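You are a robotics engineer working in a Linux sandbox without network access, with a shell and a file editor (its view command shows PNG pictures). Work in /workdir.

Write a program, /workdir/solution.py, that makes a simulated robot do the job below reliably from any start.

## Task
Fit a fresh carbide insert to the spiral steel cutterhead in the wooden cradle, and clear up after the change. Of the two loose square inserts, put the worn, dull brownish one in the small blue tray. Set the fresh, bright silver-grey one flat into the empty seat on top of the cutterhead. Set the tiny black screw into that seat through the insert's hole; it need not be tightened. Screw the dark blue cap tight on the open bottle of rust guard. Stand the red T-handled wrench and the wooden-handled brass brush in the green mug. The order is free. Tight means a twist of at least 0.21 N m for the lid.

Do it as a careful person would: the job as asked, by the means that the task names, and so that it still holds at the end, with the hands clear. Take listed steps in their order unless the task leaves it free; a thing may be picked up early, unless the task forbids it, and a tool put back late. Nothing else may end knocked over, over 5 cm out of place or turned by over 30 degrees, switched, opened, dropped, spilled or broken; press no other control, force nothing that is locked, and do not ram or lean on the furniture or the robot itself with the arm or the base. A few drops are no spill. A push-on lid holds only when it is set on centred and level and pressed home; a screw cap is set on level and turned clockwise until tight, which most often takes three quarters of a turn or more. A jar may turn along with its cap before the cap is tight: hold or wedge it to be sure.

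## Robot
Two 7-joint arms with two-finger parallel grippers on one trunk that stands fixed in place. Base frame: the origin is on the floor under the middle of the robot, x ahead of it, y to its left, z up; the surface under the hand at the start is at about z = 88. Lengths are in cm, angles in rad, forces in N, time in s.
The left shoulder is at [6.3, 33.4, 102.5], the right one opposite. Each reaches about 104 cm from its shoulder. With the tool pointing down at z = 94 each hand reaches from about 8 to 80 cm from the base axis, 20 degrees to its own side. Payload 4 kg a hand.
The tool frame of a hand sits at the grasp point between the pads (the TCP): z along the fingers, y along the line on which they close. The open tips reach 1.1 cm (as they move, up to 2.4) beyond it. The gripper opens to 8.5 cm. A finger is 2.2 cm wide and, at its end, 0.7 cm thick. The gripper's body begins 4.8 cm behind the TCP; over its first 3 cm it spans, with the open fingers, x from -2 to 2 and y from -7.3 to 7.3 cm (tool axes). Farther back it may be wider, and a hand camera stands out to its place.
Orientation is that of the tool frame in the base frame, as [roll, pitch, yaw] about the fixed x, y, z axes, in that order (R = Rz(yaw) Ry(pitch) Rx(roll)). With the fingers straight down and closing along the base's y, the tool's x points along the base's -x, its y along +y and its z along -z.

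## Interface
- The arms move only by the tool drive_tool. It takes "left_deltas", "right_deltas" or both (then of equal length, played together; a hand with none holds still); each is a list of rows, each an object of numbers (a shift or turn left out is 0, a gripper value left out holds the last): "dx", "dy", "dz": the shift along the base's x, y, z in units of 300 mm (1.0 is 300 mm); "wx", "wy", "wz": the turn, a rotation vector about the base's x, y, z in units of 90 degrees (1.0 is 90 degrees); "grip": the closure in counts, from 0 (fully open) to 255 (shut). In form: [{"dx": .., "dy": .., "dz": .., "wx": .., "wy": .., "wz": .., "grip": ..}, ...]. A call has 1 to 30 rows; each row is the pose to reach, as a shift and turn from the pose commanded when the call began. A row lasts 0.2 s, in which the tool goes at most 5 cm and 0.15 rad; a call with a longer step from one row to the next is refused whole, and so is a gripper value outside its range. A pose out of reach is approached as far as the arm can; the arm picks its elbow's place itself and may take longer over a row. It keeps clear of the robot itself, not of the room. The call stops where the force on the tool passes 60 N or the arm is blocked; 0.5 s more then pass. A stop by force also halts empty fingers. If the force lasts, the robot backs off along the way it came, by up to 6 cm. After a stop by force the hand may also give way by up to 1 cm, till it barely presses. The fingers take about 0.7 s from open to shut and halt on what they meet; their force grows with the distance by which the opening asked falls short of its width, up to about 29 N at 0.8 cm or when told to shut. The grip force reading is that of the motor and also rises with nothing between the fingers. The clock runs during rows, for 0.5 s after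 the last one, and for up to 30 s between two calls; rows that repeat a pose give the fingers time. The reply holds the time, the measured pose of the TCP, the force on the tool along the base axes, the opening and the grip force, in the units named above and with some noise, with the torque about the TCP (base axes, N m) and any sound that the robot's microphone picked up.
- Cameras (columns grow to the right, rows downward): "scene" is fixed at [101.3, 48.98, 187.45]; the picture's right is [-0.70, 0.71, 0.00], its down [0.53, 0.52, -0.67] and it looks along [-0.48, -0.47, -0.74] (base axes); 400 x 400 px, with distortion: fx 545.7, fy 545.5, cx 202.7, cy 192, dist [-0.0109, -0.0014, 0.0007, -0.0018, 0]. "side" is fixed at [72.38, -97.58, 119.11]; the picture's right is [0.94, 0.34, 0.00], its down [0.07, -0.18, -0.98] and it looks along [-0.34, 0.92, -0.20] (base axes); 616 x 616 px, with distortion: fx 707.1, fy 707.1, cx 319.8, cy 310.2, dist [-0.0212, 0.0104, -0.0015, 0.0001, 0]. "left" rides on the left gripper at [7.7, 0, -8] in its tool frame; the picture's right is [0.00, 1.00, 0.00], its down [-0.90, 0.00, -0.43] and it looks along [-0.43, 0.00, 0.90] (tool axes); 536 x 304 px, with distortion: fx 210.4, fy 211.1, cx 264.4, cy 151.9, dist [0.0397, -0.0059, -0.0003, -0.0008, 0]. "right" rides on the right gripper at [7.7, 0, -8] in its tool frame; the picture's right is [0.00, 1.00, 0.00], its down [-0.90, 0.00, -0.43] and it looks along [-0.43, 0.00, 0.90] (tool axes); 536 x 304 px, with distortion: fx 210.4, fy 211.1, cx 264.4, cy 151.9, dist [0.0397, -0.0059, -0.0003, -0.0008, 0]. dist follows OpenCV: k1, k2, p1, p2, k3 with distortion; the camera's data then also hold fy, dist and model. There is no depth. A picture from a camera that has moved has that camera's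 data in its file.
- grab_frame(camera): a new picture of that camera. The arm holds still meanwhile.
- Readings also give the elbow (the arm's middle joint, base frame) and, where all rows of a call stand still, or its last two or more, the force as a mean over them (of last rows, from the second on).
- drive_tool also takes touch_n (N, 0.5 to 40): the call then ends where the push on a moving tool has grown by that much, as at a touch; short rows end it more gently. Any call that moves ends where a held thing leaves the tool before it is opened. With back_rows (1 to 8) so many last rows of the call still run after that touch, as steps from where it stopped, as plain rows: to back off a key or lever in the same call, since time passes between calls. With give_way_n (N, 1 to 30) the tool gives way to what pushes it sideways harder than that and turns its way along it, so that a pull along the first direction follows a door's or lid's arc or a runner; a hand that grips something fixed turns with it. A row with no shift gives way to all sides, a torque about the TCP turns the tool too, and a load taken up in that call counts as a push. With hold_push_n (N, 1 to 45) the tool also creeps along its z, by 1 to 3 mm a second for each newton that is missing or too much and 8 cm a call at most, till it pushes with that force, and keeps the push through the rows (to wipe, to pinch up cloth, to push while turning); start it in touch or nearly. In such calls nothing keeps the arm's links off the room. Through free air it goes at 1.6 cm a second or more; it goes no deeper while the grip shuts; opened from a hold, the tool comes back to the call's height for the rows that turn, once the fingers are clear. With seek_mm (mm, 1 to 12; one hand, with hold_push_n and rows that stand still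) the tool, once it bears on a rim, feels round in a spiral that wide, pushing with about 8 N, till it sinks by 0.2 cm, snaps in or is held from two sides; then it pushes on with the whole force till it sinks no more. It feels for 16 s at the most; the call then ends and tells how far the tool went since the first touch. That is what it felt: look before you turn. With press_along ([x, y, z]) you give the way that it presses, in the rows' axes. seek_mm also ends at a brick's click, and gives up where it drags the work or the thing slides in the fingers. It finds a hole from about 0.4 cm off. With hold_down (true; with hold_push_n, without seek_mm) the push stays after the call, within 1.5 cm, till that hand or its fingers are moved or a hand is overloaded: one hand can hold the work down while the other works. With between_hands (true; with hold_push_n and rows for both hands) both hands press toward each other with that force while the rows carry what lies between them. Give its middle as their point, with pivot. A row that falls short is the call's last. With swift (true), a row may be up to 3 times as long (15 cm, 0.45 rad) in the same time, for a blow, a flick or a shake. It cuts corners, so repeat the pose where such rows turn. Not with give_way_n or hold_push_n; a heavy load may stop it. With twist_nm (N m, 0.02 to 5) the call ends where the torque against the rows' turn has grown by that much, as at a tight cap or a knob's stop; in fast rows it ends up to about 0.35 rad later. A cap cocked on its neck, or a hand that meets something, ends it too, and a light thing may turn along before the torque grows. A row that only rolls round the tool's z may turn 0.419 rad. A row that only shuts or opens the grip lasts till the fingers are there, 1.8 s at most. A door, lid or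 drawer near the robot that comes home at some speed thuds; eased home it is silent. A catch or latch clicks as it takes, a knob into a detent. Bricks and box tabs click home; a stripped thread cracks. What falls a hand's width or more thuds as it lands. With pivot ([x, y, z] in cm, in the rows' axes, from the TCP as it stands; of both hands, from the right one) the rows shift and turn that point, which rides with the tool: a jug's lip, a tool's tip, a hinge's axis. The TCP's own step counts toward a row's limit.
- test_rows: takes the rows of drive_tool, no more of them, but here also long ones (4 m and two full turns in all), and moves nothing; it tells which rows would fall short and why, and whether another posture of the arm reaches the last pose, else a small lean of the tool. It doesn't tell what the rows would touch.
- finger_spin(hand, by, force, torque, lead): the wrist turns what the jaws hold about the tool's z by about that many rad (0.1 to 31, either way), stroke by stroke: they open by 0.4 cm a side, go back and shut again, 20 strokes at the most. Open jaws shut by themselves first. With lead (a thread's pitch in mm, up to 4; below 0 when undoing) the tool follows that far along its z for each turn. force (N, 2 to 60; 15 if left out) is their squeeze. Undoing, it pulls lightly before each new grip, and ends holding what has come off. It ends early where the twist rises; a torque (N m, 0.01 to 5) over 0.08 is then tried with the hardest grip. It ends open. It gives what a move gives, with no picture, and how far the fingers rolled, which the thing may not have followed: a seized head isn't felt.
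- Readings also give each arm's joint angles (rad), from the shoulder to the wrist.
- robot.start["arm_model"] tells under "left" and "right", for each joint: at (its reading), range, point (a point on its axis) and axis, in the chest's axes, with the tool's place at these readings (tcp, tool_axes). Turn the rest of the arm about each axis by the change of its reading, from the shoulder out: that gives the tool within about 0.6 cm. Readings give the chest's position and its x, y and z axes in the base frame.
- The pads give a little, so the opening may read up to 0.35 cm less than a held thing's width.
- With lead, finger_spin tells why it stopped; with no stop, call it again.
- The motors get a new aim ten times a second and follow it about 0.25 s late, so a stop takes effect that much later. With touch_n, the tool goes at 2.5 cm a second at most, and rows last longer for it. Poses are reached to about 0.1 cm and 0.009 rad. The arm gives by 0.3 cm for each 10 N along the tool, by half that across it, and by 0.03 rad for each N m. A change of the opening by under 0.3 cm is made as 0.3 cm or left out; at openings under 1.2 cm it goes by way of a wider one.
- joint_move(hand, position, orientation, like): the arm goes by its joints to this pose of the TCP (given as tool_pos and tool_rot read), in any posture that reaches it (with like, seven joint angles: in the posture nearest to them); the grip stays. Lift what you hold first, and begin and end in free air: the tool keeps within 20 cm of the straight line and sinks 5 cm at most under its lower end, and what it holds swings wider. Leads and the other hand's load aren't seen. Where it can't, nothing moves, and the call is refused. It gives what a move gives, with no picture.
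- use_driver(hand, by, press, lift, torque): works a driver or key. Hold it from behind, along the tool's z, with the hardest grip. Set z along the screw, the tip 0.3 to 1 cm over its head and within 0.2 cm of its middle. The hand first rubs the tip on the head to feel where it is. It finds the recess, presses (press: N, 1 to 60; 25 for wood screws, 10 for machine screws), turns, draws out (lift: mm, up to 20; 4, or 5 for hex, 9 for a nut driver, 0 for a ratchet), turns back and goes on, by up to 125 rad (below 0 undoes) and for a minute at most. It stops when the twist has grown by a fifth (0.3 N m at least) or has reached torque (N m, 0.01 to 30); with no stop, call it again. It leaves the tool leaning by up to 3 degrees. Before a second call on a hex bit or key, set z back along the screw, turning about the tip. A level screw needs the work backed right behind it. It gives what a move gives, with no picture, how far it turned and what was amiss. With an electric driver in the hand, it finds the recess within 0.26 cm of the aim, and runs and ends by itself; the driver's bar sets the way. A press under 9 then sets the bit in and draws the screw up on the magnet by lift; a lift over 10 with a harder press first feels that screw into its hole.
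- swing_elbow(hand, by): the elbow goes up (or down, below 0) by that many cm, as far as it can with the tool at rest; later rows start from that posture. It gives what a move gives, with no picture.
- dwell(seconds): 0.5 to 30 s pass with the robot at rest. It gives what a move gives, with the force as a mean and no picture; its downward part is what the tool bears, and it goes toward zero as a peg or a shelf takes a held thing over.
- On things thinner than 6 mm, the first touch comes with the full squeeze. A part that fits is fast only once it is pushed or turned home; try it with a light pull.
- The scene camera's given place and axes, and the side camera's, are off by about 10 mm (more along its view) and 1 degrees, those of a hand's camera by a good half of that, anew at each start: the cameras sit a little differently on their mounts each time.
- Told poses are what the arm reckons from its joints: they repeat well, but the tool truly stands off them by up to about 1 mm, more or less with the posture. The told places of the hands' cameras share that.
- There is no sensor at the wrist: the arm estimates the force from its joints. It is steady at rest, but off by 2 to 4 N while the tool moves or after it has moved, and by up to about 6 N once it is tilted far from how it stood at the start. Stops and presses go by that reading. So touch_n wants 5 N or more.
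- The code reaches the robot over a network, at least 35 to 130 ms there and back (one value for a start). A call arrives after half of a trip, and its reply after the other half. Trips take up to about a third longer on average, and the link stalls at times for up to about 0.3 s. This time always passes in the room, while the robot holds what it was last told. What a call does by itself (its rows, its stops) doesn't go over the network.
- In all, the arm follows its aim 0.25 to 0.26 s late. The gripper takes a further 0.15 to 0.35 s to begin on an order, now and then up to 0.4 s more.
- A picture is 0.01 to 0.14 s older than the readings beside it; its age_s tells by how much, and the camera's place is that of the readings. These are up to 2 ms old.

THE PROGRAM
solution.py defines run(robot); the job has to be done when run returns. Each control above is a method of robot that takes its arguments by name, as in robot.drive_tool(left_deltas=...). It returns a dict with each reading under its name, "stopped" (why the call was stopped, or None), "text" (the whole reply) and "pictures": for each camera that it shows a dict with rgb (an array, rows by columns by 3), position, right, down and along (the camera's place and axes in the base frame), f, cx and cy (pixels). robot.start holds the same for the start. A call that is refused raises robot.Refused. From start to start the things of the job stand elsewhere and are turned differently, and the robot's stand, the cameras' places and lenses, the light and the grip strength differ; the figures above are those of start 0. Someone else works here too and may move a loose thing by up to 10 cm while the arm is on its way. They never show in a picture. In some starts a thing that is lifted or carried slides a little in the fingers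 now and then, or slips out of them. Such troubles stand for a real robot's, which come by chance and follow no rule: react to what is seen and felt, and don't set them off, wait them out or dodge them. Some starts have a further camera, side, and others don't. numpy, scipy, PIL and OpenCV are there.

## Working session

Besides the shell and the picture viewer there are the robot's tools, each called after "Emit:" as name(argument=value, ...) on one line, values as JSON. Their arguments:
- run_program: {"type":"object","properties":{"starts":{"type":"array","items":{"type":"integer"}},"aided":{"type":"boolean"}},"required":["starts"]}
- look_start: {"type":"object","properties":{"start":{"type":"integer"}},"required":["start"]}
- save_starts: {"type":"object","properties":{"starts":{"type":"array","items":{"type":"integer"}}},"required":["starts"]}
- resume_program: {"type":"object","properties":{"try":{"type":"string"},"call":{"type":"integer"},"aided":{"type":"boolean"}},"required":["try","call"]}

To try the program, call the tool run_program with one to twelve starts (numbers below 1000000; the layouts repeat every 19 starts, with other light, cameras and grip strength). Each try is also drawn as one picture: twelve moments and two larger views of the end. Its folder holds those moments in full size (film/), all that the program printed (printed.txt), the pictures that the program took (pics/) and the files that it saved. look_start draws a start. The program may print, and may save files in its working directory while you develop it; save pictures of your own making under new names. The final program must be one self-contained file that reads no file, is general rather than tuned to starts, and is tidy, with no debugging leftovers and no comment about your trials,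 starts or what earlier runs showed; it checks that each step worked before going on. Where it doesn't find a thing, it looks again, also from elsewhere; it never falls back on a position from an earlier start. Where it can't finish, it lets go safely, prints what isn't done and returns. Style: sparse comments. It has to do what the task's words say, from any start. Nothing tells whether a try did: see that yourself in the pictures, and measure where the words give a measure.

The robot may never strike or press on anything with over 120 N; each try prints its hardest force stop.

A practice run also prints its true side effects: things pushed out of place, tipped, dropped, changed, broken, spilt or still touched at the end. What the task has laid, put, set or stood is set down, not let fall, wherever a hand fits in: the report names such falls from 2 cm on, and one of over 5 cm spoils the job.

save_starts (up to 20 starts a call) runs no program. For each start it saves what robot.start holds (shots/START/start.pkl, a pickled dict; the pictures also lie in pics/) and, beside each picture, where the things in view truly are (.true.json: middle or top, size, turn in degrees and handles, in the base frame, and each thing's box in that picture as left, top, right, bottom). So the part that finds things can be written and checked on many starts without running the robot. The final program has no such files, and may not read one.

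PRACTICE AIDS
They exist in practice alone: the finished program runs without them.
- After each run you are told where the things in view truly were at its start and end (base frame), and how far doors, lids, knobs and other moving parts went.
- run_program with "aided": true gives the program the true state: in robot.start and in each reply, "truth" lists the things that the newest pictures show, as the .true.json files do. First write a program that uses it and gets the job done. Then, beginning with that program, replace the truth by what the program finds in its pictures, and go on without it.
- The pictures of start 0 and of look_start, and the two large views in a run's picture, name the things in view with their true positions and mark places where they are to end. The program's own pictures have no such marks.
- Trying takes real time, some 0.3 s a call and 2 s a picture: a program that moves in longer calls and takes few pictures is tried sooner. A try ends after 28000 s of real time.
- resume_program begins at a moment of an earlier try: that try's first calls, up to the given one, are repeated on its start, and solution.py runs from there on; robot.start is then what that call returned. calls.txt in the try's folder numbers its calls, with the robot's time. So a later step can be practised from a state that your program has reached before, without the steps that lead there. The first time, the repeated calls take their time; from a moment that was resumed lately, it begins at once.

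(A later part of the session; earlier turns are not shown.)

```bash
cd /workdir && cat src/a_core.py src/b_room.py
```

```text
"""Fit the insert and its screw, cap the bottle and put the tools away. Lengths in cm, angles in rad."""
import math
from collections import defaultdict, namedtuple
from contextlib import suppress
from copy import copy
from functools import cached_property, partial
from itertools import product

import cv2
import numpy as np
from scipy.ndimage import distance_transform_edt, gaussian_filter1d, map_coordinates
from scipy.spatial.transform import Rotation

PI = math.pi
UP = np.array([0.0, 0.0, 1.0])
DOWN = np.diag([1.0, -1.0, -1.0])
WIDE = 8.53
BENCH = 88.0
CLUTTER = BENCH + 4.2

INSERT_SIDE, INSERT_THICK = 1.5, 0.25
SCREW_WIDE, SCREW_TALL, SHANK = 1.0, 0.77, 0.44
SEAT_HIGH = 7.23
CAP_WIDE, CAP_TALL = 3.0, 1.6
BOTTLE_WIDE, BOTTLE_TALL = 5.8, 16.3
MUG_WIDE, MUG_TALL, MUG_FLOOR = 7.8, 9.5, 0.7
TRAY_HALF, TRAY_TALL = (4.25, 3.0), 1.6

Spot = namedtuple("Spot", "p yaw score pitch roll", defaults=(0.0,) * 4)


class Trouble(Exception):
    """A step did not work out."""


def best(options):
    return max(options, key=lambda option: option[0])


def ranked(options):
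    return sorted(options, key=lambda option: -option[0])


def norm(v):
    return float(np.linalg.norm(v))


def unit(v):
    return np.asarray(v, float) / max(norm(v), 1e-9)


def apart(a, b):
    return math.hypot(a[0] - b[0], a[1] - b[1])


def turn(vector):
    return cv2.Rodrigues(np.asarray(vector, float))[0]


def turn_vector(matrix):
    return Rotation.from_matrix(matrix).as_rotvec()


def heading(angle):
    return np.stack([np.cos(angle), np.sin(angle), np.zeros_like(angle)], -1)


def bearing(v):
    return math.atan2(v[1], v[0])


def wrap(angle, period=2 * PI):
    return (angle + period / 2) % period - period / 2


def around(count):
    return np.arange(count) * 2 * PI / count


def at_height(p, z):
    return np.array([p[0], p[1], z], float)


def attitude(yaw, lean=0.0):
    """Tool pointing down with its camera toward yaw, its fingers swung that way by lean."""
    return turn(UP * yaw) @ turn([0, -lean, 0]) @ DOWN


def raised(pose, by):
    return pose[0] + UP * by, pose[1]


def backed(pose, by):
    return pose[0] - pose[1][:, 2] * by, pose[1]


def compose(a, b):
    return a[0] + a[1] @ b[0], a[1] @ b[1]


def invert(pose):
    return -pose[1].T @ pose[0], pose[1].T


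def moved(points, pose):
    return points @ pose[1].T + pose[0]


def frame_of(spot):
    return spot.p, turn(UP * spot.yaw) @ turn([0, spot.pitch, 0]) @ turn([spot.roll, 0, 0])


def spot_at(frame, score=0.0):
    roll, pitch, yaw = Rotation.from_matrix(frame[1]).as_euler("xyz")
    return Spot(frame[0], yaw, score, pitch, roll)


def sweep(a, b, pace=4.0):
    """Poses on the straight way from a to b."""
    swing = turn_vector(b[1] @ a[1].T)
    count = max(1, math.ceil(max(norm(b[0] - a[0]) / pace, norm(swing) / 0.13)))
    return [(a[0] + (b[0] - a[0]) * f, turn(swing * f) @ a[1]) for f in np.arange(1, count + 1) / count]


class Chain:
    """Kinematics of one arm."""

    def __init__(self, start, side):
        model = start["arm_model"][side]
        axes, origin = np.array(start["chest axes"], float).T, np.array(start["chest position"], float)
        self.zero = np.array(model["at"], float)
        self.low, self.high = np.array(model["range"], float).T
        self.points = np.array(model["point"]) @ axes.T + origin
        self.axes = np.array([unit(a) for a in np.array(model["axis"]) @ axes.T])
        self.tcp = axes @ model["tcp"] + origin
        self.tool = Rotation.from_matrix(axes @ np.array(model["tool_axes"]).T).as_matrix()
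        tip, self.upright, points, upright_axes = self.forward(np.zeros(7))
        self.shoulder = np.array([*points[0, :2], points[1, 2]])
        self.upper, self.fore = points[3, 2] - points[1, 2], points[5, 2] - points[3, 2]
        self.hand = tip[2] - points[5, 2]
        self.signs = np.sign(upright_axes[:, 1] + upright_axes[:, 2])

    def forward(self, q):
        R, t = np.eye(3), np.zeros(3)
        points, axes = np.empty((7, 3)), np.empty((7, 3))
        for i in range(7):
            points[i], axes[i] = R @ self.points[i] + t, R @ self.axes[i]
            R = R @ turn(self.axes[i] * (q[i] - self.zero[i]))
            t = points[i] - R @ self.points[i]
        return R @ self.tcp + t, R @ self.tool, points, axes

    def slack(self, q):
        return float(min(np.minimum(q - self.low, self.high - q).min(), q[3] - 0.2))

    def wrist(self, pose):
        return pose[0] - self.hand * pose[1][:, 2]

    def posture(self, pose):
        """Joint angles with the elbow up and the elbow's place, or None out of reach."""
        reach = self.wrist(pose) - self.shoulder
        bend = (reach @ reach - self.upper ** 2 - self.fore ** 2) / (2 * self.upper * self.fore)
        if abs(bend) >= 1:
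            return None
        elbow, swing = math.acos(bend), bearing(reach)
        lift = math.atan2(norm(reach[:2]), reach[2]) - math.atan2(
            self.fore * math.sin(elbow), self.upper + self.fore * bend)
        W = (turn(UP * swing) @ turn([0, lift + elbow, 0])).T @ pose[1] @ self.upright.T
        roll, spin = math.atan2(W[1, 2], W[0, 2]), math.atan2(W[2, 1], -W[2, 0])
        pitch = math.acos(np.clip(W[2, 2], -1, 1))
        if abs(roll) > 0.6 * PI:
            roll, pitch, spin = wrap(roll + PI), -pitch, wrap(spin + PI)
        place = self.shoulder + self.upper * (heading(swing) * math.sin(lift) + UP * math.cos(lift))
        return np.array([swing, lift, 0, elbow, roll, pitch, spin]) * self.signs, place

    def comfort(self, pose):
        found = self.posture(pose)
        return -1.0 if found is None else self.slack(found[0])

    def sag(self, pose, elbow):
        """How far the elbow is below its highest place for this pose."""
        found = self.posture(pose)
        return 0.0 if found is None else found[1][2] - elbow[2]

    def follow(self, q, poses):
        """The last joint angles, the least slack and the elbow's places along a path, till the elbow sags."""
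        least, elbows, sags = PI, [], []
        for p, R in poses:
            for _ in range(6):
                tip, tool, points, axes = self.forward(q)
                miss = np.r_[(p - tip) / 30, cv2.Rodrigues(R @ tool.T)[0].ravel()]
                if norm(miss) < 0.004:
                    break
                J = np.vstack([np.cross(axes, tip - points).T / 30, axes.T])
                q = q + J.T @ np.linalg.solve(J @ J.T + 1e-3 * np.eye(6), miss)
            least = min(least, self.slack(q), 0.5 - 40 * norm(miss))
            elbows.append(points[3])
            sags.append(self.sag((p, R), points[3]))
            if least < -0.15 or sags[-1] > sags[0] + 5:
                break
        return q, least, elbows

    def glide(self, a, b, pace):
        """Poses from a to b with all joints turning evenly, or None out of reach."""
        ends = self.posture(a), self.posture(b)
        if ends[0] is None or ends[1] is None:
            return None
        (q0, _), (q1, _) = ends
        drift = a[0] - self.forward(q0)[0], b[0] - self.forward(q1)[0]
        count = max(1, math.ceil(max(norm(b[0] - a[0]) / pace, np.abs(q1 - q0).max() / 0.13)))
        while True:
            poses = [(p + drift[0] * (1 - f) + drift[1] * f, R)
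                     for f in np.arange(1, count + 1) / count for p, R, *_ in [self.forward(q0 + (q1 - q0) * f)]]
            excess = max(max(norm(p - p0) / (1.15 * pace), norm(R - R0) / 0.2)
                         for (p0, R0), (p, R) in zip([a] + poses, poses))
            if excess <= 1:
                return poses
            count = math.ceil(count * min(excess, 2.0))


def fingertip(width):
    """How far the tips reach beyond the TCP at this opening."""
    return math.sqrt(5.75 ** 2 - (width / 2 - 0.57) ** 2) - 3.36


def hand_balls(width):
    """The gripper as balls (x, y, z, radius) in the tool frame; the first FINGER_BALLS are its fingers."""
    h, tip = width / 2, fingertip(width)
    knuckle, joint = np.array([h + 2.55, tip - 5.1]), np.array([5.55 + 0.16 * h, -6.4 - 0.55 * h])
    finger = [(0.6, h + 0.35, tip - 0.5, 0.5), (0.6, h + 0.4, tip - 1.3, 0.5), (0.5, h + 0.6, tip - 2.2, 0.65),
              (0.55, h + 0.75, tip - 3.2, 0.8), (0.55, h + 1.3, tip - 4.2, 0.85), (1.3, h + 0.7, tip - 4.6, 0.7)]
    finger += [(0.55, *(knuckle + (joint - knuckle) * f), 0.75) for f in (0, 0.33, 0.67, 1)]
    finger += [(1.2, h / 2 + 1, -5.5, 0.85)]
    balls = [(x * sx, y * sy, z, r) for x, y, z, r in finger for sx in (1, -1) for sy in (1, -1)]
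    balls += [(0, 2.2, -7.3, 2.6), (0, -2.2, -7.3, 2.6), (0, 0, -10.5, 4.0), (7.7, 0, -10.2, 2.3), (5, 0, -11.5, 1.6),
              (-4.3, 1, -9.3, 1.8), (-4.3, -1, -9.3, 1.8), (-4.3, 0, -11, 2.2), (6.8, 2.6, -15.3, 2.5),
              (6.8, -2.6, -15.3, 2.5)] + [(0, 0, -z, 4.8) for z in (15, 19, 23, 27, 31)]
    return np.array(balls)


FINGER_BALLS = 44
NOTHING = np.zeros((0, 4))


def placed(balls, pose):
    return np.c_[moved(balls[:, :3], pose), balls[:, 3]]


def block(centre, yaw, half, top, corner=0.0, wall=None):
    """Distance to an upright prism with round corners, hollow if it has a wall."""
    axes = turn(UP * yaw)[:, :2]

    def distance(points):
        d = np.abs((points - centre) @ axes) - half + corner
        side = np.linalg.norm(np.maximum(d, 0), axis=-1) + np.minimum(d.max(-1), 0) - corner
        if wall:
            side = np.abs(side + wall / 2) - wall / 2
        over = points[..., 2] - top
        return np.hypot(np.maximum(side, 0), np.maximum(over, 0)) + np.minimum(np.maximum(side, over), 0)
    return distance


def post(centre, radius, top, wall=None):
    return block(centre, 0.0, (radius, radius), top, radius, wall)


def bar(a, b, radius):
    def distance(points):
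        f = np.clip((points - a) @ (b - a) / ((b - a) @ (b - a)), 0, 1)
        return np.linalg.norm(points - a - f[..., None] * (b - a), axis=-1) - radius
    return distance


def shapes_of(name, spot):
    p, along = spot.p, heading(spot.yaw)
    if name == "bottle":
        return [post(p, BOTTLE_WIDE / 2, BENCH + 12.5), post(p, 2.2, BENCH + 14), post(p, CAP_WIDE / 2, p[2] + 0.5)]
    if name == "mug":
        return [post(p, MUG_WIDE / 2, p[2], 0.45), block(p + along * 5.8, spot.yaw, (1.9, 0.7), p[2] - 0.8)]
    if name == "tray":
        return [block(p, spot.yaw, TRAY_HALF, p[2], 0.3, 0.4)]
    if name == "cap":
        return [post(p, CAP_WIDE / 2, p[2])]
    if name in ("worn", "fresh"):
        return [block(p, spot.yaw, (INSERT_SIDE / 2,) * 2, p[2] + 0.4)]
    if name == "screw":
        return [post(p, 0.7, BENCH + SCREW_WIDE)]
    if name in RODS:
        return [cloud(placed(RODS[name], frame_of(spot)))]
    if name == "seat":
        yaw = spot.yaw + HELIX + PI / 2
        core, axis = p - UP * 2.95, heading(yaw)
        spindle = [bar(core - axis * half, core + axis * half, r) for half, r in ((7.3, 3.3), (10.3, 2.0), (13, 0.9))]
        cheeks = [block(core + axis * side * 10.3, yaw, (1.0, 4.2), BENCH + 4.6) for side in (1, -1)]
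        return spindle + cheeks + [block(p, yaw, (14, 4.2), BENCH + 1.2)]
    return []


HELIX = math.radians(18)
SYMMETRY = {"worn": PI / 2, "fresh": PI / 2, "screw": 1e-6, "cap": 1e-6, "bottle": 1e-6, "tray": PI,
            "seat": 2 * PI, "mug": 2 * PI, "wrench": 2 * PI, "brush": 2 * PI}

# A long tool's frame sits at the end that goes into the mug, with x along it.
SHAFT_SLOPE = 0.062
RODS = {
    "wrench": np.array([(x, 0, (x - 11) * SHAFT_SLOPE, 0.3) for x in np.arange(0.3, 10, 0.8)]
                       + [(11, y, 0, 1.0) for y in np.arange(-3.2, 3.3, 0.8)]),
    "brush": np.array([(x, 0, z, 0.55) for x in np.arange(0.5, 19.6, 1.0) for z in (-0.35, 0.35)]
                      + [(x, 1.5, z, 0.55) for x in np.arange(0.6, 7, 1.0) for z in (-0.3, 0.3)]),
}
# The ways in which it can rest on the bench: the height and the roll of that frame.
RESTS = {"wrench": [(0.97, 0.0)], "brush": [(0.9, 0.0), (0.9, PI), (0.55, PI / 2)]}
# The screw's frame sits on top of its head, with z along it; these are its height and pitch as it rests.
ON_FOOT, ON_SIDE, ON_HEAD = (SCREW_TALL, 0.0), (0.47, 1.23), (0.0, PI)


def cloud(balls):
    def distance(points):
        return (np.linalg.norm(points[..., None, :] - balls[:, :3], axis=-1) - balls[:, 3]).min(-1)
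    return distance
```

```bash
cd /workdir && cat src/f_cell.py
```

```text
class Cell:
    """The robot and what it knows of the bench."""

    def __init__(self, robot):
        self.robot, self.state = robot, dict(robot.start)
        self.arms = right, left = Arm(self, "right"), Arm(self, "left")
        right.other, left.other = left, right
        self.spots, self.lost, self.stood, self.surveys, self.edge = {}, defaultdict(list), {}, 0, 0.0
        self.shapes = {"robot": [post(np.array([-6.0, 0, 0]), 4.0, 250),
                                 *(post(arm.chain.shoulder, 6.0, arm.chain.shoulder[2] + 5) for arm in self.arms)]}

    def call(self, name, **arguments):
        try:
            reply = getattr(self.robot, name)(**arguments)
        except self.robot.Refused as refusal:
            raise Trouble(f"{name} was refused: {refusal}") from refusal
        if "time_s" in reply:
            self.state.update(reply)
        return reply

    def note(self, name, spot):
        self.spots[name], self.shapes[name] = spot, shapes_of(name, spot)
        return spot

    def lose(self, name, frame):
        """Forget a thing's place but for where to look for it first."""
        self.spots.pop(name, None)
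        self.lost[name].append(moved(RODS[name][:, :3].mean(0), frame) if name in RODS else frame[0])

    def distance(self, points, skip=(), only=None):
        names = [name for name in self.shapes if name not in skip and (only is None or name in only)]
        return np.min([shape(points) for name in names for shape in self.shapes[name]], axis=0)

    def bodies(self, names):
        return [body for name in names for body in bodies_of(name, frame_of(self.spots[name]))]

    def sweep_bench(self, arm, shift):
        views = []
        arm.other.park()
        for i, (x, y) in enumerate(((36, 48), (60, 38), (36, 26), (62, 16), (36, 4), (60, -4))):
            if i % 3 == 0:
                arm.grip(2.3 if i else WIDE)
            eye = np.array([x, y * arm.sign, BENCH + 33]) + shift
            arm.go(arm.eye_pose(eye, attitude(-arm.sign * PI / 2, 0.44)))
            views.append(arm.look())
        if arm.wood is None:
            arm.calibrate(views)
        return views

    def survey(self, *names):
        """Look over the whole bench, each time from other places."""
        shift = np.array([(0, 0, 0), (-10, 5, 0), (-5, -6, -2)][self.surveys % 3])
        self.surveys += 1
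        views = [view for arm in self.arms[::-1] for view in self.sweep_bench(arm, shift)]
        for name in names:
            self.locate(name, views, WHOLE_BENCH, 12)
        return views

    def explore(self):
        """Find the things of the job, and map all else that stands on the bench."""
        views = []
        for _ in range(3):
            missing = [name for name in TOPS if name not in self.spots]
            if missing:
                with suppress(Trouble):
                    views += self.survey(*missing)
        loose = self.bodies(name for name in self.spots if name != "seat")
        views, fixed = [view.without(loose) for view in views], self.shapes.get("seat", self.shapes["robot"])
        self.edge = near_edge(views)
        self.shapes["clutter"] = [carve(views, fixed, self.edge)]

    def locate(self, name, views, window, count, props=(0.0,)):
        """Note where the views show a thing in this window of the bench; None if they do not."""
        others = [other for other in self.spots if other != name]
        if name in SPECKS:
            views = [view.without(self.bodies(other for other in others if other not in SPECKS)) for view in views]
        found = [(merit / 2 ** sum(apart(spot.p, place) < 1.5 for place in self.lost[name]), spot)
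                 for merit, spot in sightings(name, views, window, count, props)
                 if self.distance(spot.p - UP * 0.1, only=("robot", *others)) > 0]
        if not found:
            return None
        spot = best(found)[1]
        return self.note(name, spot._replace(yaw=handle_yaw(views, spot)) if name == "mug" else spot)

    def glance(self, arm):
        """A view with what the hands hold and what stands in the mug screened off."""
        held = [bodies_of(each.held.name, compose(each.pose, each.grasp), 0.1)
                for each in self.arms if each.held]
        return arm.look().without(sum(held + [bodies_of(name, frame, 0.4) for name, frame in self.stood.items()], []))

    def sight(self, name, arm):
        """See from where the arm stands whether a thing is still in its place or near it."""
        views, known = [self.glance(arm)], self.find(name)
        if name == "screw":
            options = [(screw_fit(views, [known]), 0.72)]
        elif name in SPECKS:
            options = [(recognise(views, known.p, [name])[1], LEAST_SHARE[name]), (fitted(name, views, known), 0.8)]
        elif name in RODS:
            options = [(slid_fit(name, views, known), 0.42 if known.score < 0.8 else LEAST_SHARE[name])]
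        else:
            options = [(fitted(name, views, known), LEAST_SHARE[name])]
        for spot, least in options:
            if spot.score > least and (apart(spot.p, known.p) < 1.2 or name in RODS and spot.score > 0.85):
                return self.note(name, spot)
        spot = None if name in RODS else self.locate(name, views, (known.p[:2], (12, 12)), 4)
        if spot is None:
            self.lose(name, frame_of(known))
        return spot

    def look_at(self, point, far, arm=None, unlike=(), ways=()):
        """Aim a camera at point from this far, unlike some views or along one of some ways; returns its arm."""
        options, own = [], [name for name in self.shapes if self.distance(point, only=(name,)) < 0.3]
        for each in [arm] if arm else [each for each in self.arms if not each.held]:
            here = each.pose
            for yaw, lean in product(around(12), (-0.4, 0.15, 0.45, 0.8, 1.15)):
                R = attitude(yaw, lean)
                gaze = R @ each.mount[1] @ unit([0, -0.15, 1])
                pose = each.eye_pose(point - gaze * far, R)
                cost = norm(pose[0] - here[0]) / 150 + norm(turn_vector(R @ here[1].T)) / 12
                cost += min((0.7 - gaze @ way for way in ways), default=0.2 * abs(lean - 0.3))
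                cost += 0.8 * (1 - each.outlook(pose, point, own))
                cost += sum(max(0.0, 0.6 - norm(unit(point - view.position) - gaze)) for view in unlike)
                ease = each.ease([pose], each.opening, each.load, want=4.0, company=bool(each.other.held))
                options.append((min(ease, 1.0) - cost, each, pose))
        options = ranked(option for option in options if option[0] > -1.5)[:8]
        if not options:
            raise Trouble("no way to look there")
        arm = options[0][1]
        arm.other.make_way()
        poses = [pose for _, each, pose in options if each is arm]
        arm.go(next((pose for pose in poses if arm.can_go(pose)), poses[0]))
        return arm

    def search_round(self, name):
        half, props = (24, (0.0, 1.2, 3.0, 5.5)) if name in RODS else (16, (0.0,))
        views, place = [], at_height(self.lost[name][-1], BENCH + TOPS[name] / 2)
        for far in (30, 26, 34):
            views.append(self.glance(self.look_at(place, far + TOPS[name] / 2, unlike=views)))
            if len(views) > 1 + (name in RODS) and self.locate(name, views, (place[:2], (half, half)), 5, props):
                return

    def find(self, name):
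        """Where a thing is; a lost one is sought round its last place first, unless that keeps misleading."""
        searches = [] if any(arm.held for arm in self.arms) else [self.survey] * 2
        if self.lost[name]:
            searches.insert(0 if len(self.lost[name]) % 3 else 1, self.search_round)
        for search in searches:
            if name not in self.spots:
                with suppress(Trouble):
                    search(name)
        if name not in self.spots:
            raise Trouble(f"the {name} is nowhere to be seen")
        return self.spots[name]

    def inspect_screw(self):
        """See from three sides where the screw is and how it rests."""
        for first in around(12)[:4]:
            known, arm, views = self.find("screw"), None, []
            for way in heading(first + PI / 2 + around(3)):
                arm = self.look_at(known.p, 17, arm, views, [1.5 * way])
                views.append(self.glance(arm).without(self.bodies(name for name in self.spots if name not in SPECKS)))
            rests = [(ON_FOOT, 0.0), (ON_HEAD, 0.0), *product([ON_SIDE], around(48))]
            spot = screw_fit(views, [Spot(at_height(known.p, BENCH + high), yaw, pitch=pitch)
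                                     for (high, pitch), yaw in rests])
            if spot.score > 0.72:
                return self.note("screw", spot)
            self.lose("screw", frame_of(known))
        raise Trouble("the screw cannot be made out")

    def measure_load(self, arm, views=()):
        """See where the held thing sits in the fingers; returns the share of its outline made out."""
        name, frame, views = arm.held.name, compose(arm.pose, arm.grasp), [arm.look(), *views]
        if name == "screw":
            spot = screw_fit(views, [spot_at(frame)], 0.6)
            frame, share = frame_of(spot), spot.score
        elif name in RODS:
            frame, share = swung_fit(name, views, frame, arm.pose)
        else:
            frame, share = snap(views, looks_of(name)[1], frame, (0.3, 0.02, 0, 0, 0, 0), (5, 3, 2, 1.5))
        if share > (0.5 if name in RODS else 0.7):
            arm.grasp = compose(invert(arm.pose), frame)
        return share

    def check_load(self, arm):
        """The loss of the held thing is trouble."""
        name = arm.held.name
        felt = arm.opening > 0.25 and (name not in SPECKS or arm.squeeze > 0.6)
        if not (felt or name in SPECKS and arm.opening > 0.86 and self.measure_load(arm) > 0.78):
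            self.lose(name, compose(arm.pose, arm.grasp))
            arm.held = None
            raise Trouble(f"the {name} slipped out")

    def confirm(self, name, arm, spot, within):
        """See that a thing rests where it was set; returns its spot."""
        view = arm.look()
        seen = fitted(name, [view], spot)
        if not (screw_seated(view, spot) if name == "screw" else seen.score > 0.45 and apart(seen.p, spot.p) < within):
            self.lose(name, frame_of(spot))
            raise Trouble(f"the {name} is not where it was set")
        return seen

    def confirm_standing(self, name):
        """See from two sides that a tool stands in the mug, and note the room it takes."""
        mug = self.find("mug")
        views = [each.look() for each in self.arms]
        self.shapes[name] = [post(mug.p, 5.0, BENCH + (12.5 if name == "wrench" else 21))]
        for attempt in range(3):
            if attempt:
                views.append(self.look_at(mug.p, 30, unlike=views).look())
            frame, share = standing(name, views, mug)
            if share > 0.65:
                self.stood[name], self.shapes[name] = frame, [cloud(placed(RODS[name], frame))]
                return
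        del self.shapes[name]
        self.lose(name, frame)
        raise Trouble(f"the {name} does not stand in the mug")
```

```bash
cd /workdir && cat src/d_view.py
```

```text
def ramp(values, low, high):
    return np.clip((values - low) / (high - low), 0, 1)


def sample(image, pixels):
    pixels = np.clip(pixels, -50, 2000).astype(np.float32)
    return cv2.remap(image, pixels[..., 0], pixels[..., 1], cv2.INTER_LINEAR)


def disc(radius, z=0.0):
    return heading(around(28)) * radius + UP * z


def drum(radius, low, high):
    return np.vstack([disc(radius, low), disc(radius, high)])


def brick(xs, ys, zs, corner=0.0):
    inner = np.array(list(product((xs[0] + corner, xs[1] - corner), (ys[0] + corner, ys[1] - corner), zs)))
    return (inner[:, None] + heading(around(12 if corner else 1)) * corner).reshape(-1, 3)


def shells(balls):
    spikes = np.array([unit(spike) for spike in product((-1, 0, 1), repeat=3)])
    return [ball[:3] + spikes * (1.1 * ball[3] + 0.05) for ball in balls]


def hand_screens(width, pose):
    """Convex bodies that cover the gripper closely."""
    h, tip = width / 2, fingertip(width)
    links = hand_balls(width)[:FINGER_BALLS:4]
    bodies = [brick((-1.15, 1.15), (h - 0.04, h + 0.75), (tip - 3.9, tip - 0.1)),
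              brick((-0.9, 0.9), (h + 0.6, h + 1.4), (tip - 3.9, tip - 0.9)),
              np.vstack(shells(links[3:7])), np.vstack(shells(links[5:] + [0.2, 0, 0, 0.1]))]
    return [moved(body * [1, side, 1], pose) for body in bodies for side in (1, -1)]


class View:
    """A hand camera's picture with the camera's pose and what the robot itself hides in it."""

    def __init__(self, picture, arm):
        self.rgb = np.ascontiguousarray(picture["rgb"])
        self.focal = np.array([picture["f"], picture.get("fy", picture["f"])], float)
        self.middle = np.array([picture["cx"], picture["cy"]], float)
        self.dist = np.array(picture.get("dist", np.zeros(5)), float)
        self.tool, self.opening = arm.pose, arm.opening
        self.screens = hand_screens(arm.opening, arm.pose) + shells(arm.other.body(laden=False))
        self.adopt(arm.mount, arm.wood)

    def adopt(self, mount, wood):
        (self.position, self.axes), self.wood = compose(self.tool, mount), wood

    def without(self, bodies):
        """The same view with these convex bodies screened off too."""
        view = copy(self)
        view.paints, view.screens = self.paints, self.screens + bodies
        vars(view).pop("free", None)
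        return view

    def shades(self):
        """Light, warmth (red over blue) and greenness, on a log scale."""
        mix = np.array([[1 / 3, 1, -0.5], [1 / 3, 0, 1], [1 / 3, -1, -0.5]], np.float32)
        return np.log(cv2.GaussianBlur(self.rgb.astype(np.float32), (0, 0), 0.6) + 8) @ mix

    @cached_property
    def paints(self):
        """How much each pixel is of each colour, judged against the bench's wood."""
        light, warm, green = (self.shades() - self.wood).transpose(2, 0, 1)
        woody = ramp(np.abs(warm), 0.17, 0.09) * ramp(np.abs(green), 0.055, 0.03)
        light = light - np.median(np.r_[light[(woody > 0.8) & (light > -0.7)], np.zeros(500, np.float32)])
        edgy = ramp(np.hypot(*np.gradient(light)) + 2 * np.hypot(*np.gradient(warm)), 0.03, 0.1)
        redness = self.rgb.astype(np.float32) @ np.float32([1, 0, -0.6])
        ground = cv2.morphologyEx(cv2.GaussianBlur(redness, (0, 0), 1.5), cv2.MORPH_CLOSE, np.ones((31, 31)))
        return {
            "dark": -light, "light": light, "tone": np.dstack([-light, -warm]), "edgy": edgy,
            "wood": woody * ramp(light, -0.55, -0.35) * ramp(cv2.GaussianBlur(edgy, (0, 0), 1.0), 0.6, 0.3),
            "black": ramp(light, -0.35, -0.9) * ramp(warm, 0.2, 0.05),
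            "soot": ramp(redness / np.maximum(ground, 5), 0.75, 0.47),
            "navy": ramp(green, -0.055, -0.1) * ramp(warm, -0.1, -0.3) * ramp(light, -0.15, -0.4),
            "blue": ramp(warm, -0.45, -0.75) * ramp(green, -0.11, -0.06),
            "green": ramp(green, 0.12, 0.4) * ramp(warm, 0.25, 0.1),
            "red": ramp(green, -0.1, -0.35) * ramp(warm, -0.15, 0.1),
            "tan": ramp(warm, 0.08, 0.3) * ramp(green, -0.1, -0.01),
            "brass": ramp(warm, 0.08, 0.3) * ramp(green, 0.04, 0.11),
            "steel": ramp(warm, -0.1, -0.22) * ramp(warm, -0.5, -0.4) * ramp(np.abs(green + 0.03), 0.09, 0.05)}

    @cached_property
    def free(self):
        mask = np.ones(self.rgb.shape[:2], np.float32)
        for corners in self.screens:
            rays = corners - self.position
            if (rays @ self.axes[:, 2] > 0.1 * np.linalg.norm(rays, axis=1)).all():
                cv2.fillConvexPoly(mask, cv2.convexHull(np.round(self.project(corners)).astype(np.int32)), 0)
        return mask

    def distort(self, x, y):
        k1, k2, p1, p2, k3 = self.dist
        r2 = np.minimum(x * x + y * y, 3.0)
        gain = 1 + r2 * (k1 + r2 * (k2 + r2 * k3))
        return (x * gain + 2 * p1 * x * y + p2 * (r2 + 2 * x * x),
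                y * gain + 2 * p2 * x * y + p1 * (r2 + 2 * y * y))

    def project(self, points):
        c = (np.asarray(points, float) - self.position) @ self.axes
        depth = np.maximum(c[..., 2], 1e-2)
        return np.stack(self.distort(c[..., 0] / depth, c[..., 1] / depth), -1) * self.focal + self.middle

    def outline(self, corners):
        """Points round a convex body as seen from here, or along a single edge, and their outward normals."""
        pixels = self.project(corners)
        ring = [0, 1]
        if len(corners) > 2:
            ring = cv2.convexHull(np.clip(pixels, -3000, 3000).astype(np.float32), returnPoints=False)[:, 0]
            ring = np.r_[ring, ring[0]]
        way = np.r_[0, np.cumsum(np.linalg.norm(np.diff(pixels[ring], axis=0), axis=1))]
        count = int(np.clip(way[-1] / 2, 5, 200))
        at = (np.arange(count) + 0.5) * way[-1] / count
        points, ahead = (np.stack([np.interp(at + more, way, axis) for axis in corners[ring].T], -1)
                         for more in (0, 0.2))
        along = self.project(ahead) - self.project(points)
        return points, along[:, ::-1] * [1, -1] / np.maximum(np.linalg.norm(along, axis=1, keepdims=True), 1e-9)

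    def edges(self, paint, pixels, normals, reach):
        """How far along each normal the paint falls off most steeply, and by how much; nan where it is hidden."""
        steps = np.arange(-reach - 2, reach + 2.1, 0.25)
        across = pixels[:, None] + normals[:, None] * steps[:, None]
        fall = -8 * gaussian_filter1d(sample(self.paints[paint], across), 2.5, axis=1, order=1)
        if fall.ndim > 2:
            fall = np.linalg.norm(fall * [1, 2], axis=2)
        seen = sample(self.free, across) > 0.99
        usable = (seen[:, :-16] & seen[:, 8:-8] & seen[:, 16:]) * fall[:, 8:-8]
        peak = (usable * (1 - 0.4 * (steps[8:-8] / reach) ** 2)).argmax(1)
        rows = np.arange(len(peak))
        before, top, after = (fall[rows, peak + k] for k in (7, 8, 9))
        offsets = steps[peak + 8] + np.clip((before - after) / np.minimum(before - 2 * top + after, -1e-6), -2, 2) / 8
        return offsets, np.where(seen[:, len(steps) // 2], usable[rows, peak], np.nan)


def snap(views, parts, frame, slack, reaches):
    """Move a frame within slack (three shifts, three turns) till its parts' outlines lie on the edges seen.

    Returns the frame and the share of the outline in sight that found its edge.
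    """
    slack, gone, share = np.array(slack, float), np.zeros(6), 0.0
    for reach in reaches:
        found = []
        for view, (paint, corners) in product(views, parts):
            points, normals = view.outline(moved(corners, frame))
            pixels = view.project(points)
            moves = [axis for axis in frame[1].T] + [np.cross(axis, points - frame[0]) for axis in frame[1].T]
            rates = [((view.project(points + 1e-3 * move) - pixels) * normals).sum(1) * 1e3 for move in moves]
            found.append(np.c_[(*rates, *view.edges(paint, pixels, normals, reach))])
        found = np.vstack(found)
        found = found[np.isfinite(found[:, 7])]
        if len(found) < 8:
            return frame, 0.0
        rates, offsets, trust = found[:, :6] * slack, found[:, 6], ramp(found[:, 7], 0.04, 0.25)
        step = np.zeros(6)
        for scale in (1.0, 0.5, 0.3, 0.2, 0.2, 0.2):
            weighted = rates.T * trust / (1 + ((offsets - rates @ step) / (scale * (reach + 1))) ** 2)
            step = np.linalg.solve(weighted @ rates + 4 * np.eye(6), weighted @ offsets - 4 * gone)
        gone += step
        frame = compose(frame, (step[:3] * slack[:3], turn(step[3:] * slack[3:])))
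        share = float(np.mean((found[:, 7] > 0.08) & (np.abs(offsets - rates @ step) < 1.5)))
    return frame, share


def finger_edges(width):
    """Edges of the fingertips in the tool frame, their dark side to the right: those against the bench come first."""
    h, tip = width / 2, fingertip(width) + 0.035
    edges = np.array([[(-1.1, h, tip - 3.3), (-1.1, h, tip - 0.9)], [(-0.4, h, tip), (0.4, h, tip)],
                      [(1.015, h + 0.15, tip - 0.22), (1.015, h + 0.6, tip - 0.22)],
                      [(1.1, h + 0.13, tip - 0.8), (1.1, h + 0.13, tip - 3.5)],
                      [(1.1, h + 0.64, tip - 3.5), (1.1, h + 0.64, tip - 1.5)]])
    return [each for edge in edges for each in (edge, edge[::-1] * [1, -1, 1])]
```

```bash
cd /workdir && cat src/e_sight.py
```

```text
TOPS = {"cap": CAP_TALL, "bottle": BOTTLE_TALL, "tray": TRAY_TALL, "mug": MUG_TALL, "seat": SEAT_HIGH,
        "wrench": 0.97, "brush": 0.9, "worn": INSERT_THICK, "fresh": INSERT_THICK, "screw": SCREW_TALL}
SPECKS = ("worn", "fresh", "screw")
WHOLE_BENCH = (52.0, 0.0), (38.0, 66.0)
LEAST_SHARE = {"cap": 0.7, "bottle": 0.5, "tray": 0.6, "mug": 0.7, "seat": 0.8, "wrench": 0.6, "brush": 0.6,
               "worn": 0.35, "fresh": 0.35, "screw": 0.5}


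def looks_of(name):
    """Convex parts of a thing in its spot's frame, each with its paint: (those to scan for, those to fit)."""
    if name == "cap":
        body = drum(CAP_WIDE / 2 - 0.04, 0.1 - CAP_TALL, 0)
        return [("navy", body), ("black", body)], [("black", body), ("tone", disc(CAP_WIDE / 2 - 0.04))]
    if name == "bottle":
        body, shoulder = ("black", drum(BOTTLE_WIDE / 2, -BOTTLE_TALL, -5.9)), disc(BOTTLE_WIDE / 2, -5.9)
        return ([body, ("navy", shoulder)],
                [body, ("navy", np.vstack([shoulder, disc(2.3, -4.0), disc(1.17)])), ("dark", disc(1.02))])
    if name == "tray":
        parts = [("blue", brick((-4.1, 4.1), (-2.85, 2.85), (0.2 - TRAY_TALL, 0), 0.4))]
        return parts, parts
    if name == "mug":
        wall = np.vstack([disc(MUG_WIDE / 2 + 0.1, -0.3), disc(MUG_WIDE / 2 - 0.1, 0.3 - MUG_TALL)])
        return [("green", wall)], [("tone", wall), ("light", disc(MUG_WIDE / 2))]
    if name == "wrench":
        shaft = drum(0.26, -9.85, -1)[:, ::-1] @ turn([0, SHAFT_SLOPE, 0])
        parts = [("red", drum(0.97, -3.9, 3.9)[:, [0, 2, 1]] + [11, 0, 0]), ("dark", shaft + [11, 0, 0])]
        return parts, parts
    if name == "brush":
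        head, handle = (brick(xs, (-0.55, 0.55), (-0.8, 0.8), 0.3) for xs in ((0, 7.3), (6.7, 20)))
        bristles = brick((0.5, 7), (0.55, 2.0), (-0.6, 0.6))
        return ([("tan", np.vstack([head, handle])), ("brass", bristles)],
                [("tan", handle), ("tan", np.vstack([head, bristles]))])
    if name in SPECKS:
        head = [("dark", np.vstack([disc(SCREW_WIDE / 2 - 0.08), disc(0.2, -0.35)]))]
        plate = [("tone", brick((-0.75, 0.75), (-0.75, 0.75), (0, 0))), ("tone", disc(0.48))]
        return [("edgy", disc(0.8))], head if name == "screw" else plate
    helix = turn(UP * HELIX).T
    body = "steel", brick((-3, 3), (-7.3, 7.3), (-3.0, -2.0)) @ helix
    heads = [moved(disc(0.45, 3.2), (np.array([0, 1.98 * k, -2.975]), turn([0, 0.226 * k, 0]))) @ helix
             for k in (-3, -2, -1, 1, 2, 3)]
    return [body] + [("soot", head) for head in heads[:5]], [("dark", head) for head in heads]


def lying(parts, spot):
    """Parts pitched and rolled as in a spot."""
    return [(paint, corners @ frame_of(spot._replace(yaw=0.0))[1].T) for paint, corners in parts]


def bench_grid(window, pace):
    xs, ys = (np.arange(middle - half, middle + half, pace) for middle, half in zip(*window))
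    return np.stack(np.meshgrid(xs, ys, [0.0], indexing="ij"), -1)[:, :, 0]


def overhead(views, paint, points):
    """The sum of a paint at these points over the views, and how many of them see each point."""
    total = count = np.zeros(points.shape[:2], np.float32)
    for view in views:
        pixels = view.project(points)
        seen = sample(view.free, pixels)
        total, count = total + seen * sample(view.paints[paint], pixels), count + seen
    return total, count


def stencil(corners, pace):
    """A kernel for the mean over a part's footprint less the mean just round it."""
    reach = int((np.abs(corners[:, :2]).max() + 2) / pace)
    fine = np.zeros((8 * reach + 4,) * 2, np.float32)
    cv2.fillConvexPoly(fine, cv2.convexHull(np.round(4 * (corners[:, 1::-1] / pace + reach) + 1.5).astype(np.int32)), 1)
    inside = cv2.resize(fine, None, fx=0.25, fy=0.25, interpolation=cv2.INTER_AREA)
    band = cv2.GaussianBlur(inside, (0, 0), min(0.7 / pace, 0.3 * math.sqrt(inside.sum()))) * (1 - inside)
    return inside / inside.sum() - band / band.sum()


def scan(views, parts, top, period, window, count, pace=0.3):
    """The places in a window of the bench where the views look most like these parts."""
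    border = max(np.linalg.norm(corners[:, :2], axis=1).max() for _, corners in parts) + 1.5
    grid, layers = bench_grid((window[0], np.add(window[1], border)), pace), []
    for paint, corners in parts:
        low, high = corners[:, 2].min(), corners[:, 2].max()
        total, seen = overhead(views, paint, grid + UP * (top + (min(low + 1.5, (low + high) / 2))))
        layers.append((total / np.maximum(seen, 1), corners))
    yaws = np.arange(0, period, PI / 30)
    correlate = partial(cv2.filter2D, borderType=cv2.BORDER_CONSTANT)
    scores = np.array([np.prod([np.maximum(correlate(layer, -1, stencil(corners @ turn(UP * yaw).T, pace)), 0.02)
                                for layer, corners in layers], axis=0) for yaw in yaws]) ** (1 / len(layers))
    merit, spots = np.where((np.abs(grid[..., :2] - window[0]) <= window[1]).all(-1), scores.max(0), -9), []
    for _ in range(count):
        at = np.unravel_index(merit.argmax(), merit.shape)
        spots.append(Spot(grid[at] + UP * top, yaws[scores[:, at[0], at[1]].argmax()], float(merit[at])))
        merit[np.linalg.norm(grid - grid[at], axis=-1) < 1.6] = -9
    return spots


def fitted(name, views, spot, propped=False):
    """The spot with its outline laid on the views' edges, scored by how much of it is there."""
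    reaches = (4, 3, 2, 1.5) if name in ("seat", *SPECKS) else (8, 5, 3, 2, 1.5)
    slack = (1.5, 1.5, 0, 0, 0, 0 if name in ("cap", "bottle", "mug", "screw") else 0.2)
    if propped:
        slack, reaches = (1.5, 1.5, 2.0, 0.3, 0.2, 0.2), (16, 12, *reaches)
    (p, R), share = snap(views, lying(looks_of(name)[1], spot), (spot.p, turn(UP * spot.yaw)), slack, reaches)
    return spot_at((p, R @ frame_of(spot._replace(yaw=0.0))[1]), share)


def slid_fit(name, views, spot):
    """The spot of a lying tool that may have been shifted along its length."""
    along = frame_of(spot)[1][:, 0]
    spots = [fitted(name, views, spot._replace(p=spot.p + along * slide)) for slide in range(-6, 7)]
    return best((each.score - 0.04 * min(norm(each.p - spot.p), 1.5), each) for each in spots)[1]


def swung_fit(name, views, frame, tool):
    """The frame of a held tool that may have slid or swung between the pads, and the share of its outline seen."""
    along, across = frame[1][:, 0], unit(np.cross(frame[1][:, 0], tool[1][:, 1]))
    pinch = frame[0] + along * ((backed(tool, -1.5)[0] - frame[0]) @ along)
    pads = pinch, np.array([along, np.cross(across, along), across]).T
    inside, options = compose(invert(pads), frame), []
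    parts = [(paint, moved(corners, inside)) for paint, corners in looks_of(name)[1]]
    for swing, slide in product(np.arange(-4, 5) * 0.15, np.arange(-2, 3) * 1.4):
        start = compose(pads, (np.array([slide, 0, 0]), turn([0, swing, 0])))
        pivot, share = snap(views, parts, start, (1, 0.1, 0.5, 0.1, 0.1, 0), (10, 6, 4, 3, 2))
        found = compose(pivot, inside)
        in_sight = sum(sample(view.free, view.project(placed(RODS[name], found)[None, :, :3])).mean() for view in views)
        options.append((share * math.sqrt(in_sight) - 0.3 * abs(swing) - 0.025 * norm(pivot[0] - pinch), found, share))
    return best(options)[1:]


def handle_yaw(views, mug):
    """Where the mug's handle stands out; the spot's own yaw if the views do not tell."""
    views = [view.without([drum(MUG_WIDE / 2 + 0.2, -MUG_TALL, 0) + mug.p]) for view in views]
    yaws, arc = mug.yaw + around(60), np.linspace(-1.2, 1.2, 11)[:, None]
    points = mug.p + heading(yaws)[:, None] * (4.6 + 2.5 * np.cos(arc)) + UP * (2.4 * np.sin(arc) - 4.0)
    total, seen = overhead(views, "green", points)
    merit = gaussian_filter1d(total.sum(1) / (seen.sum(1) + 3), 1.0, mode="wrap")
    return yaws[merit.argmax()] if merit.max() > 0.25 else mug.yaw


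def ring_tones(views, centres, angles):
    """Darkness and coolness on four rings round each centre against the ground about it, and how rough that is."""
    radii = np.array([0.1, 0.4, 0.62, 0.88, 1.35])
    points = centres[:, None] + (radii[:, None, None] * heading(angles)).reshape(-1, 3)
    tones, rough, total = 0.0, 1.0, 1.0
    for view in views:
        if not sample(view.free, view.project(centres.mean(0)[None, None])):
            continue
        pixels = view.project(points)
        free, tone = (sample(image, pixels).reshape(len(centres), len(radii), len(angles), -1)
                      for image in (view.free, view.paints["tone"]))
        outer, clear = tone[:, -1], free[:, -1] > 0.99
        ground = (outer * clear).sum(1) / (clear.sum(1) + 1e-6)
        steps = np.linalg.norm((outer - np.roll(outer, 1, 1)) * clear * np.roll(clear, 1, 1) * [1, 2], axis=-1).mean(1)
        steps += 0.5 * ramp(np.linalg.norm((ground - [0.2, 0]) * [0.3, 1], axis=-1), 0.2, 0.5)
        weight = ramp(free.mean((1, 2, 3)), 0.6, 0.95) / (np.median(steps) + 0.02) ** 2
        tones = tones + weight[:, None, None, None] * (tone - ground[:, None, None]) * (free > 0.99)
        rough, total = rough + weight * steps, total + weight
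    total = total * np.ones(len(centres))
    return tones * np.ones((len(centres), len(radii), len(angles), 2)) / total[:, None, None, None], rough / total


def examine(name, views, p):
    """The best place near p for a tiny thing, scored from 0 to 1 by how much it looks like one."""
    centres, angles = bench_grid((p[:2], (0.66, 0.66)), 0.06).reshape(-1, 3) + UP * (BENCH + TOPS[name]), around(24)
    tones, rough = ring_tones(views, centres, angles)
    rings = tones.mean(2)
    dark, face = rings[..., 0].T, (rings[:, 2] - rings[:, 3]) * [1, 2]
    rim, edge = dark[1] - (dark[0] + dark[2]) / 2, np.linalg.norm(face, axis=1)
    at = np.argmax(dark[0] + dark[1] - dark[2] if name == "screw" else rim + edge)
    plain = ramp(rough[at], 0.09, 0.04)
    if name == "screw":
        blot = ramp(dark[0, at], 0.5, 0.85) * ramp(dark[1, at], 0.2, 0.4) * ramp(edge[at], 0.45, 0.3)
        return Spot(centres[at], 0.0, plain * blot * ramp(abs(dark[3, at]), 0.3, 0.15))
    corners = tones[at, 3] @ (face[at] * [1, 2]) @ np.exp(4j * angles)
    cool = rings[at, 2, 1]
    kind = ramp(cool, 0.07, 0.17) if name == "fresh" else ramp(cool, 0.2, 0.11) * ramp(dark[1, at], 0.1, 0.2)
    even = ramp(np.abs(tones[at, 2, :, 0] - dark[2, at]).mean(), 0.3, 0.18)
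    holed = ramp(dark[0, at], 0.62, 0.36) * ramp(rim[at] + edge[at], 0.08, 0.2)
    return Spot(centres[at], np.angle(corners) / 4 + PI / 4, plain * even * kind * holed)


def poll(name, views, p):
    """As examine, but each view has its own vote, since an insert's face shines differently in each."""
    votes, weights = [(0.0, Spot(p))], 0.3
    for view in views:
        rings = view.project(np.array([disc(radius) + p for radius in (0.6, 1.6, 2.0)]))
        free, wood = sample(view.free, rings), sample(view.paints["wood"], rings)
        weight = ramp(free[0].mean(), 0.7, 1.0) * ramp(free[1].mean(), 0.4, 0.9)
        if weight > 0:
            spot, bare = examine(name, [view], p), np.average(wood[1:], weights=free[1:])
            votes.append((weight * spot.score * ramp(bare, 0.25, 0.65), spot))
            weights += weight
    return best(votes)[1]._replace(score=sum(vote for vote, _ in votes) / weights)


def recognise(views, p, names=SPECKS):
    """Which of the tiny things lies near p: (name, spot)."""
    guesses = [(name, (poll if len(views) > 1 and name != "screw" else examine)(name, views, p)) for name in names]
    spots = [(name, guess.score, fitted(name, views, guess)) for name, guess in guesses if guess.score > 0.2]
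    options = [(merit * spot.score, name, spot) for name, merit, spot in spots if spot.score > 0.52]
    merit, name, spot = best(options or [(0.0, None, Spot(p))])
    return name, spot._replace(score=merit)


def sightings(name, views, window, count, props=(0.0,)):
    """Where in a window of the bench the views show a thing, flat or propped this high: (merit, spot) pairs."""
    if name in SPECKS:
        guesses = scan(views, looks_of(name)[0], BENCH + INSERT_THICK, 1e-6, window, 3 * count)
        # From afar a hint will do, since a close look comes before any grip.
        least = LEAST_SHARE[name] / (2 if window is WHOLE_BENCH else 1)
        return [(spot.score, spot) for kind, spot in (recognise(views, guess.p) for guess in guesses)
                if kind == name and spot.score > least]
    found, period = [], {"seat": PI, "mug": 1e-6}.get(name, SYMMETRY[name])
    for prop in props:
        for high, roll in RESTS.get(name, [(TOPS[name], 0.0)]):
            parts = lying(looks_of(name)[0], Spot(np.zeros(3), roll=roll))
            for guess in scan(views, parts, BENCH + high + prop, period, window, count):
                spot = fitted(name, views, guess._replace(yaw=wrap(guess.yaw, period), roll=roll), prop > 0)
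                if name == "seat":
                    # The views of two arms may disagree by more than its fine outline allows.
                    alone = [fitted(name, [view], spot).score for view in views]
                    spot = spot._replace(score=(spot.score + np.median([share for share in alone if share] or [0])) / 2)
                sunk = prop and min(z - radius for *_, z, radius in placed(RODS[name], frame_of(spot))) < BENCH - 0.4
                if spot.score > LEAST_SHARE[name] and not sunk:
                    found.append((guess.score * (spot.score - 0.08 * (prop > 0)) ** 2, spot))
        if any(spot.score > 0.82 for _, spot in found):
            break
    return found


def screw_fit(views, spots, reach=0.9, pace=0.04):
    """The one of these spots of the screw, shifted within reach, whose silhouette the views show best."""
    options, rim = [], round(reach / pace)
    head, shank = np.vstack([drum(SCREW_WIDE / 2, -0.06, 0), disc(SHANK / 2, -0.34)]), drum(SHANK / 2, -SCREW_TALL, 0)
    correlate = partial(cv2.matchTemplate, method=cv2.TM_CCORR)
    for spot in spots:
        grid = bench_grid((spot.p[:2], (1.6 + reach,) * 2), pace) + UP * spot.p[2]
        shared, total = 0.0, 0.1 / pace ** 2
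        for view in views:
            free, seen = (sample(image, view.project(grid)) for image in (view.free, view.paints["soot"]))
            shape = np.zeros_like(seen)
            for corners in (head, shank):
                rays = moved(corners, frame_of(spot)) - view.position
                flat = view.position + rays * (spot.p[2] - view.position[2]) / rays[:, 2:] - grid[0, 0]
                hull = cv2.convexHull(np.round(flat[:, 1::-1] * 16 / pace).astype(np.int32))
                cv2.fillConvexPoly(shape, hull, 1, shift=4)
            shape = cv2.GaussianBlur(shape, (0, 0), 0.06 / pace)[rim:-rim, rim:-rim]
            near = ramp(cv2.GaussianBlur(shape, (0, 0), 0.25 / pace), 0.03, 0.15)
            shared = shared + 2 * correlate(free * seen, shape)
            total = total + correlate(free, shape ** 2) + correlate(free * seen ** 2, near)
        match = shared / total
        at = np.unravel_index(match.argmax(), match.shape)
        shift = np.r_[np.subtract(at, rim) * pace, 0]
        options.append((match[at], spot._replace(p=spot.p + shift, score=float(match[at]))))
    return best(options)[1]


def screw_seated(view, screw):
    """Whether the dark screw fills the insert's hole and stands out of it."""
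    parts = [("dark", drum(0.47, -0.52, 0))]
    (p, _), share = snap([view], parts, frame_of(screw), (1.5, 1.5, 0, 0, 0, 0), (4, 3, 2, 1.5))
    head, face = (np.median(sample(view.paints["dark"], view.project(ring[None] + p)))
                  for ring in (disc(0.2, -0.22), disc(0.65, -0.52)))
    return share > 0.55 and apart(p, screw.p) < 0.2 and 2 * head - face > 1.7


def bodies_of(name, frame, margin=0.3):
    """Convex bodies that cover a thing."""
    return [moved(np.vstack(shells(np.c_[corners, np.full(len(corners), margin)])), frame)
            for _, corners in looks_of(name)[1]]


def near_edge(views):
    """The x at which the bench's wood begins."""
    grid = bench_grid(WHOLE_BENCH, 0.5)
    wood, seen = overhead(views, "wood", grid + UP * BENCH)
    return grid[np.argmax(wood.sum(1) > 0.4 * seen.sum(1)), 0, 0]


def carve(views, known, edge, pace=0.5):
    """Distance to all that stands on the bench and is not of its wood in any view, known shapes aside."""
    grid = bench_grid(WHOLE_BENCH, pace)
    layers = [overhead(views, "wood", grid + UP * (BENCH + 0.7 + pace * level)) for level in range(7)]
    solid = np.logical_and.accumulate([(seen > 0.9) & (wood < 0.3 + 0.05 * seen) for wood, seen in layers])
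    solid &= (grid[..., 0] > edge + 0.7) & (np.min([shape(grid + UP * BENCH) for shape in known], axis=0) > 1.5)
    solid = np.array([cv2.morphologyEx(layer.astype(np.uint8), cv2.MORPH_OPEN, np.ones((3, 3))) for layer in solid])
    field = distance_transform_edt(np.pad(solid, ((0, 30), (0, 0), (0, 0))) == 0) * pace - pace / 2
    origin = grid[0, 0] + UP * (BENCH + 0.7)

    def distance(points):
        cells = np.moveaxis((points - origin)[..., [2, 0, 1]] / pace, -1, 0).reshape(3, -1)
        return map_coordinates(field, cells, order=1, mode="nearest").reshape(points.shape[:-1])
    return distance


def standing(name, views, mug):
    """The likeliest frame of a tool that stands in the mug, and how much of its upper part is seen there."""
    feet, heads = ((heading(around(count)) * np.array(radii)[:, None, None]).reshape(-1, 3)
                   for count, radii in ((18, (0.8, 2.0, 3.1)), (30, (0.5, 1.3, 2.1, 2.9, 3.7, 4.5))))
    along = (heads + UP * 10 - feet[:, None]).reshape(-1, 3)
    across = np.cross(UP, along) + [1e-6, 0, 0]
    frames = np.stack([along, across, np.cross(along, across)], -1)
    frames /= np.linalg.norm(frames, axis=1, keepdims=True)
    feet = np.repeat(feet, len(heads), 0) + at_height(mug.p, BENCH + MUG_FLOOR + 0.2)
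    marks = RODS[name][RODS[name][:, 0] > 10.5]
    marks = (marks[:, None, :3] + 0.55 * marks[:, None, 3:] * np.vstack([np.eye(3), -np.eye(3)])).reshape(-1, 3)
    paint = "red" if name == "wrench" else "tan"
    total, seen = overhead(views, paint, feet[:, None] + marks @ frames.transpose(0, 2, 1))
    merit = total.sum(1) / np.maximum(seen.sum(1), 1.5 * len(marks))
    at, top = merit.argmax(), np.array([11.0, 0, 0])
    parts, frame = [(paint, corners - top) for paint, corners in looks_of(name)[1]], (feet[at], frames[at])
    frame, _ = snap(views, parts, (moved(top, frame), frame[1]), (1, 1, 1, 0.2, 0.04, 0.1), (12, 8, 5, 3, 2))
    return compose(frame, (-top, np.eye(3))), merit[at]
```

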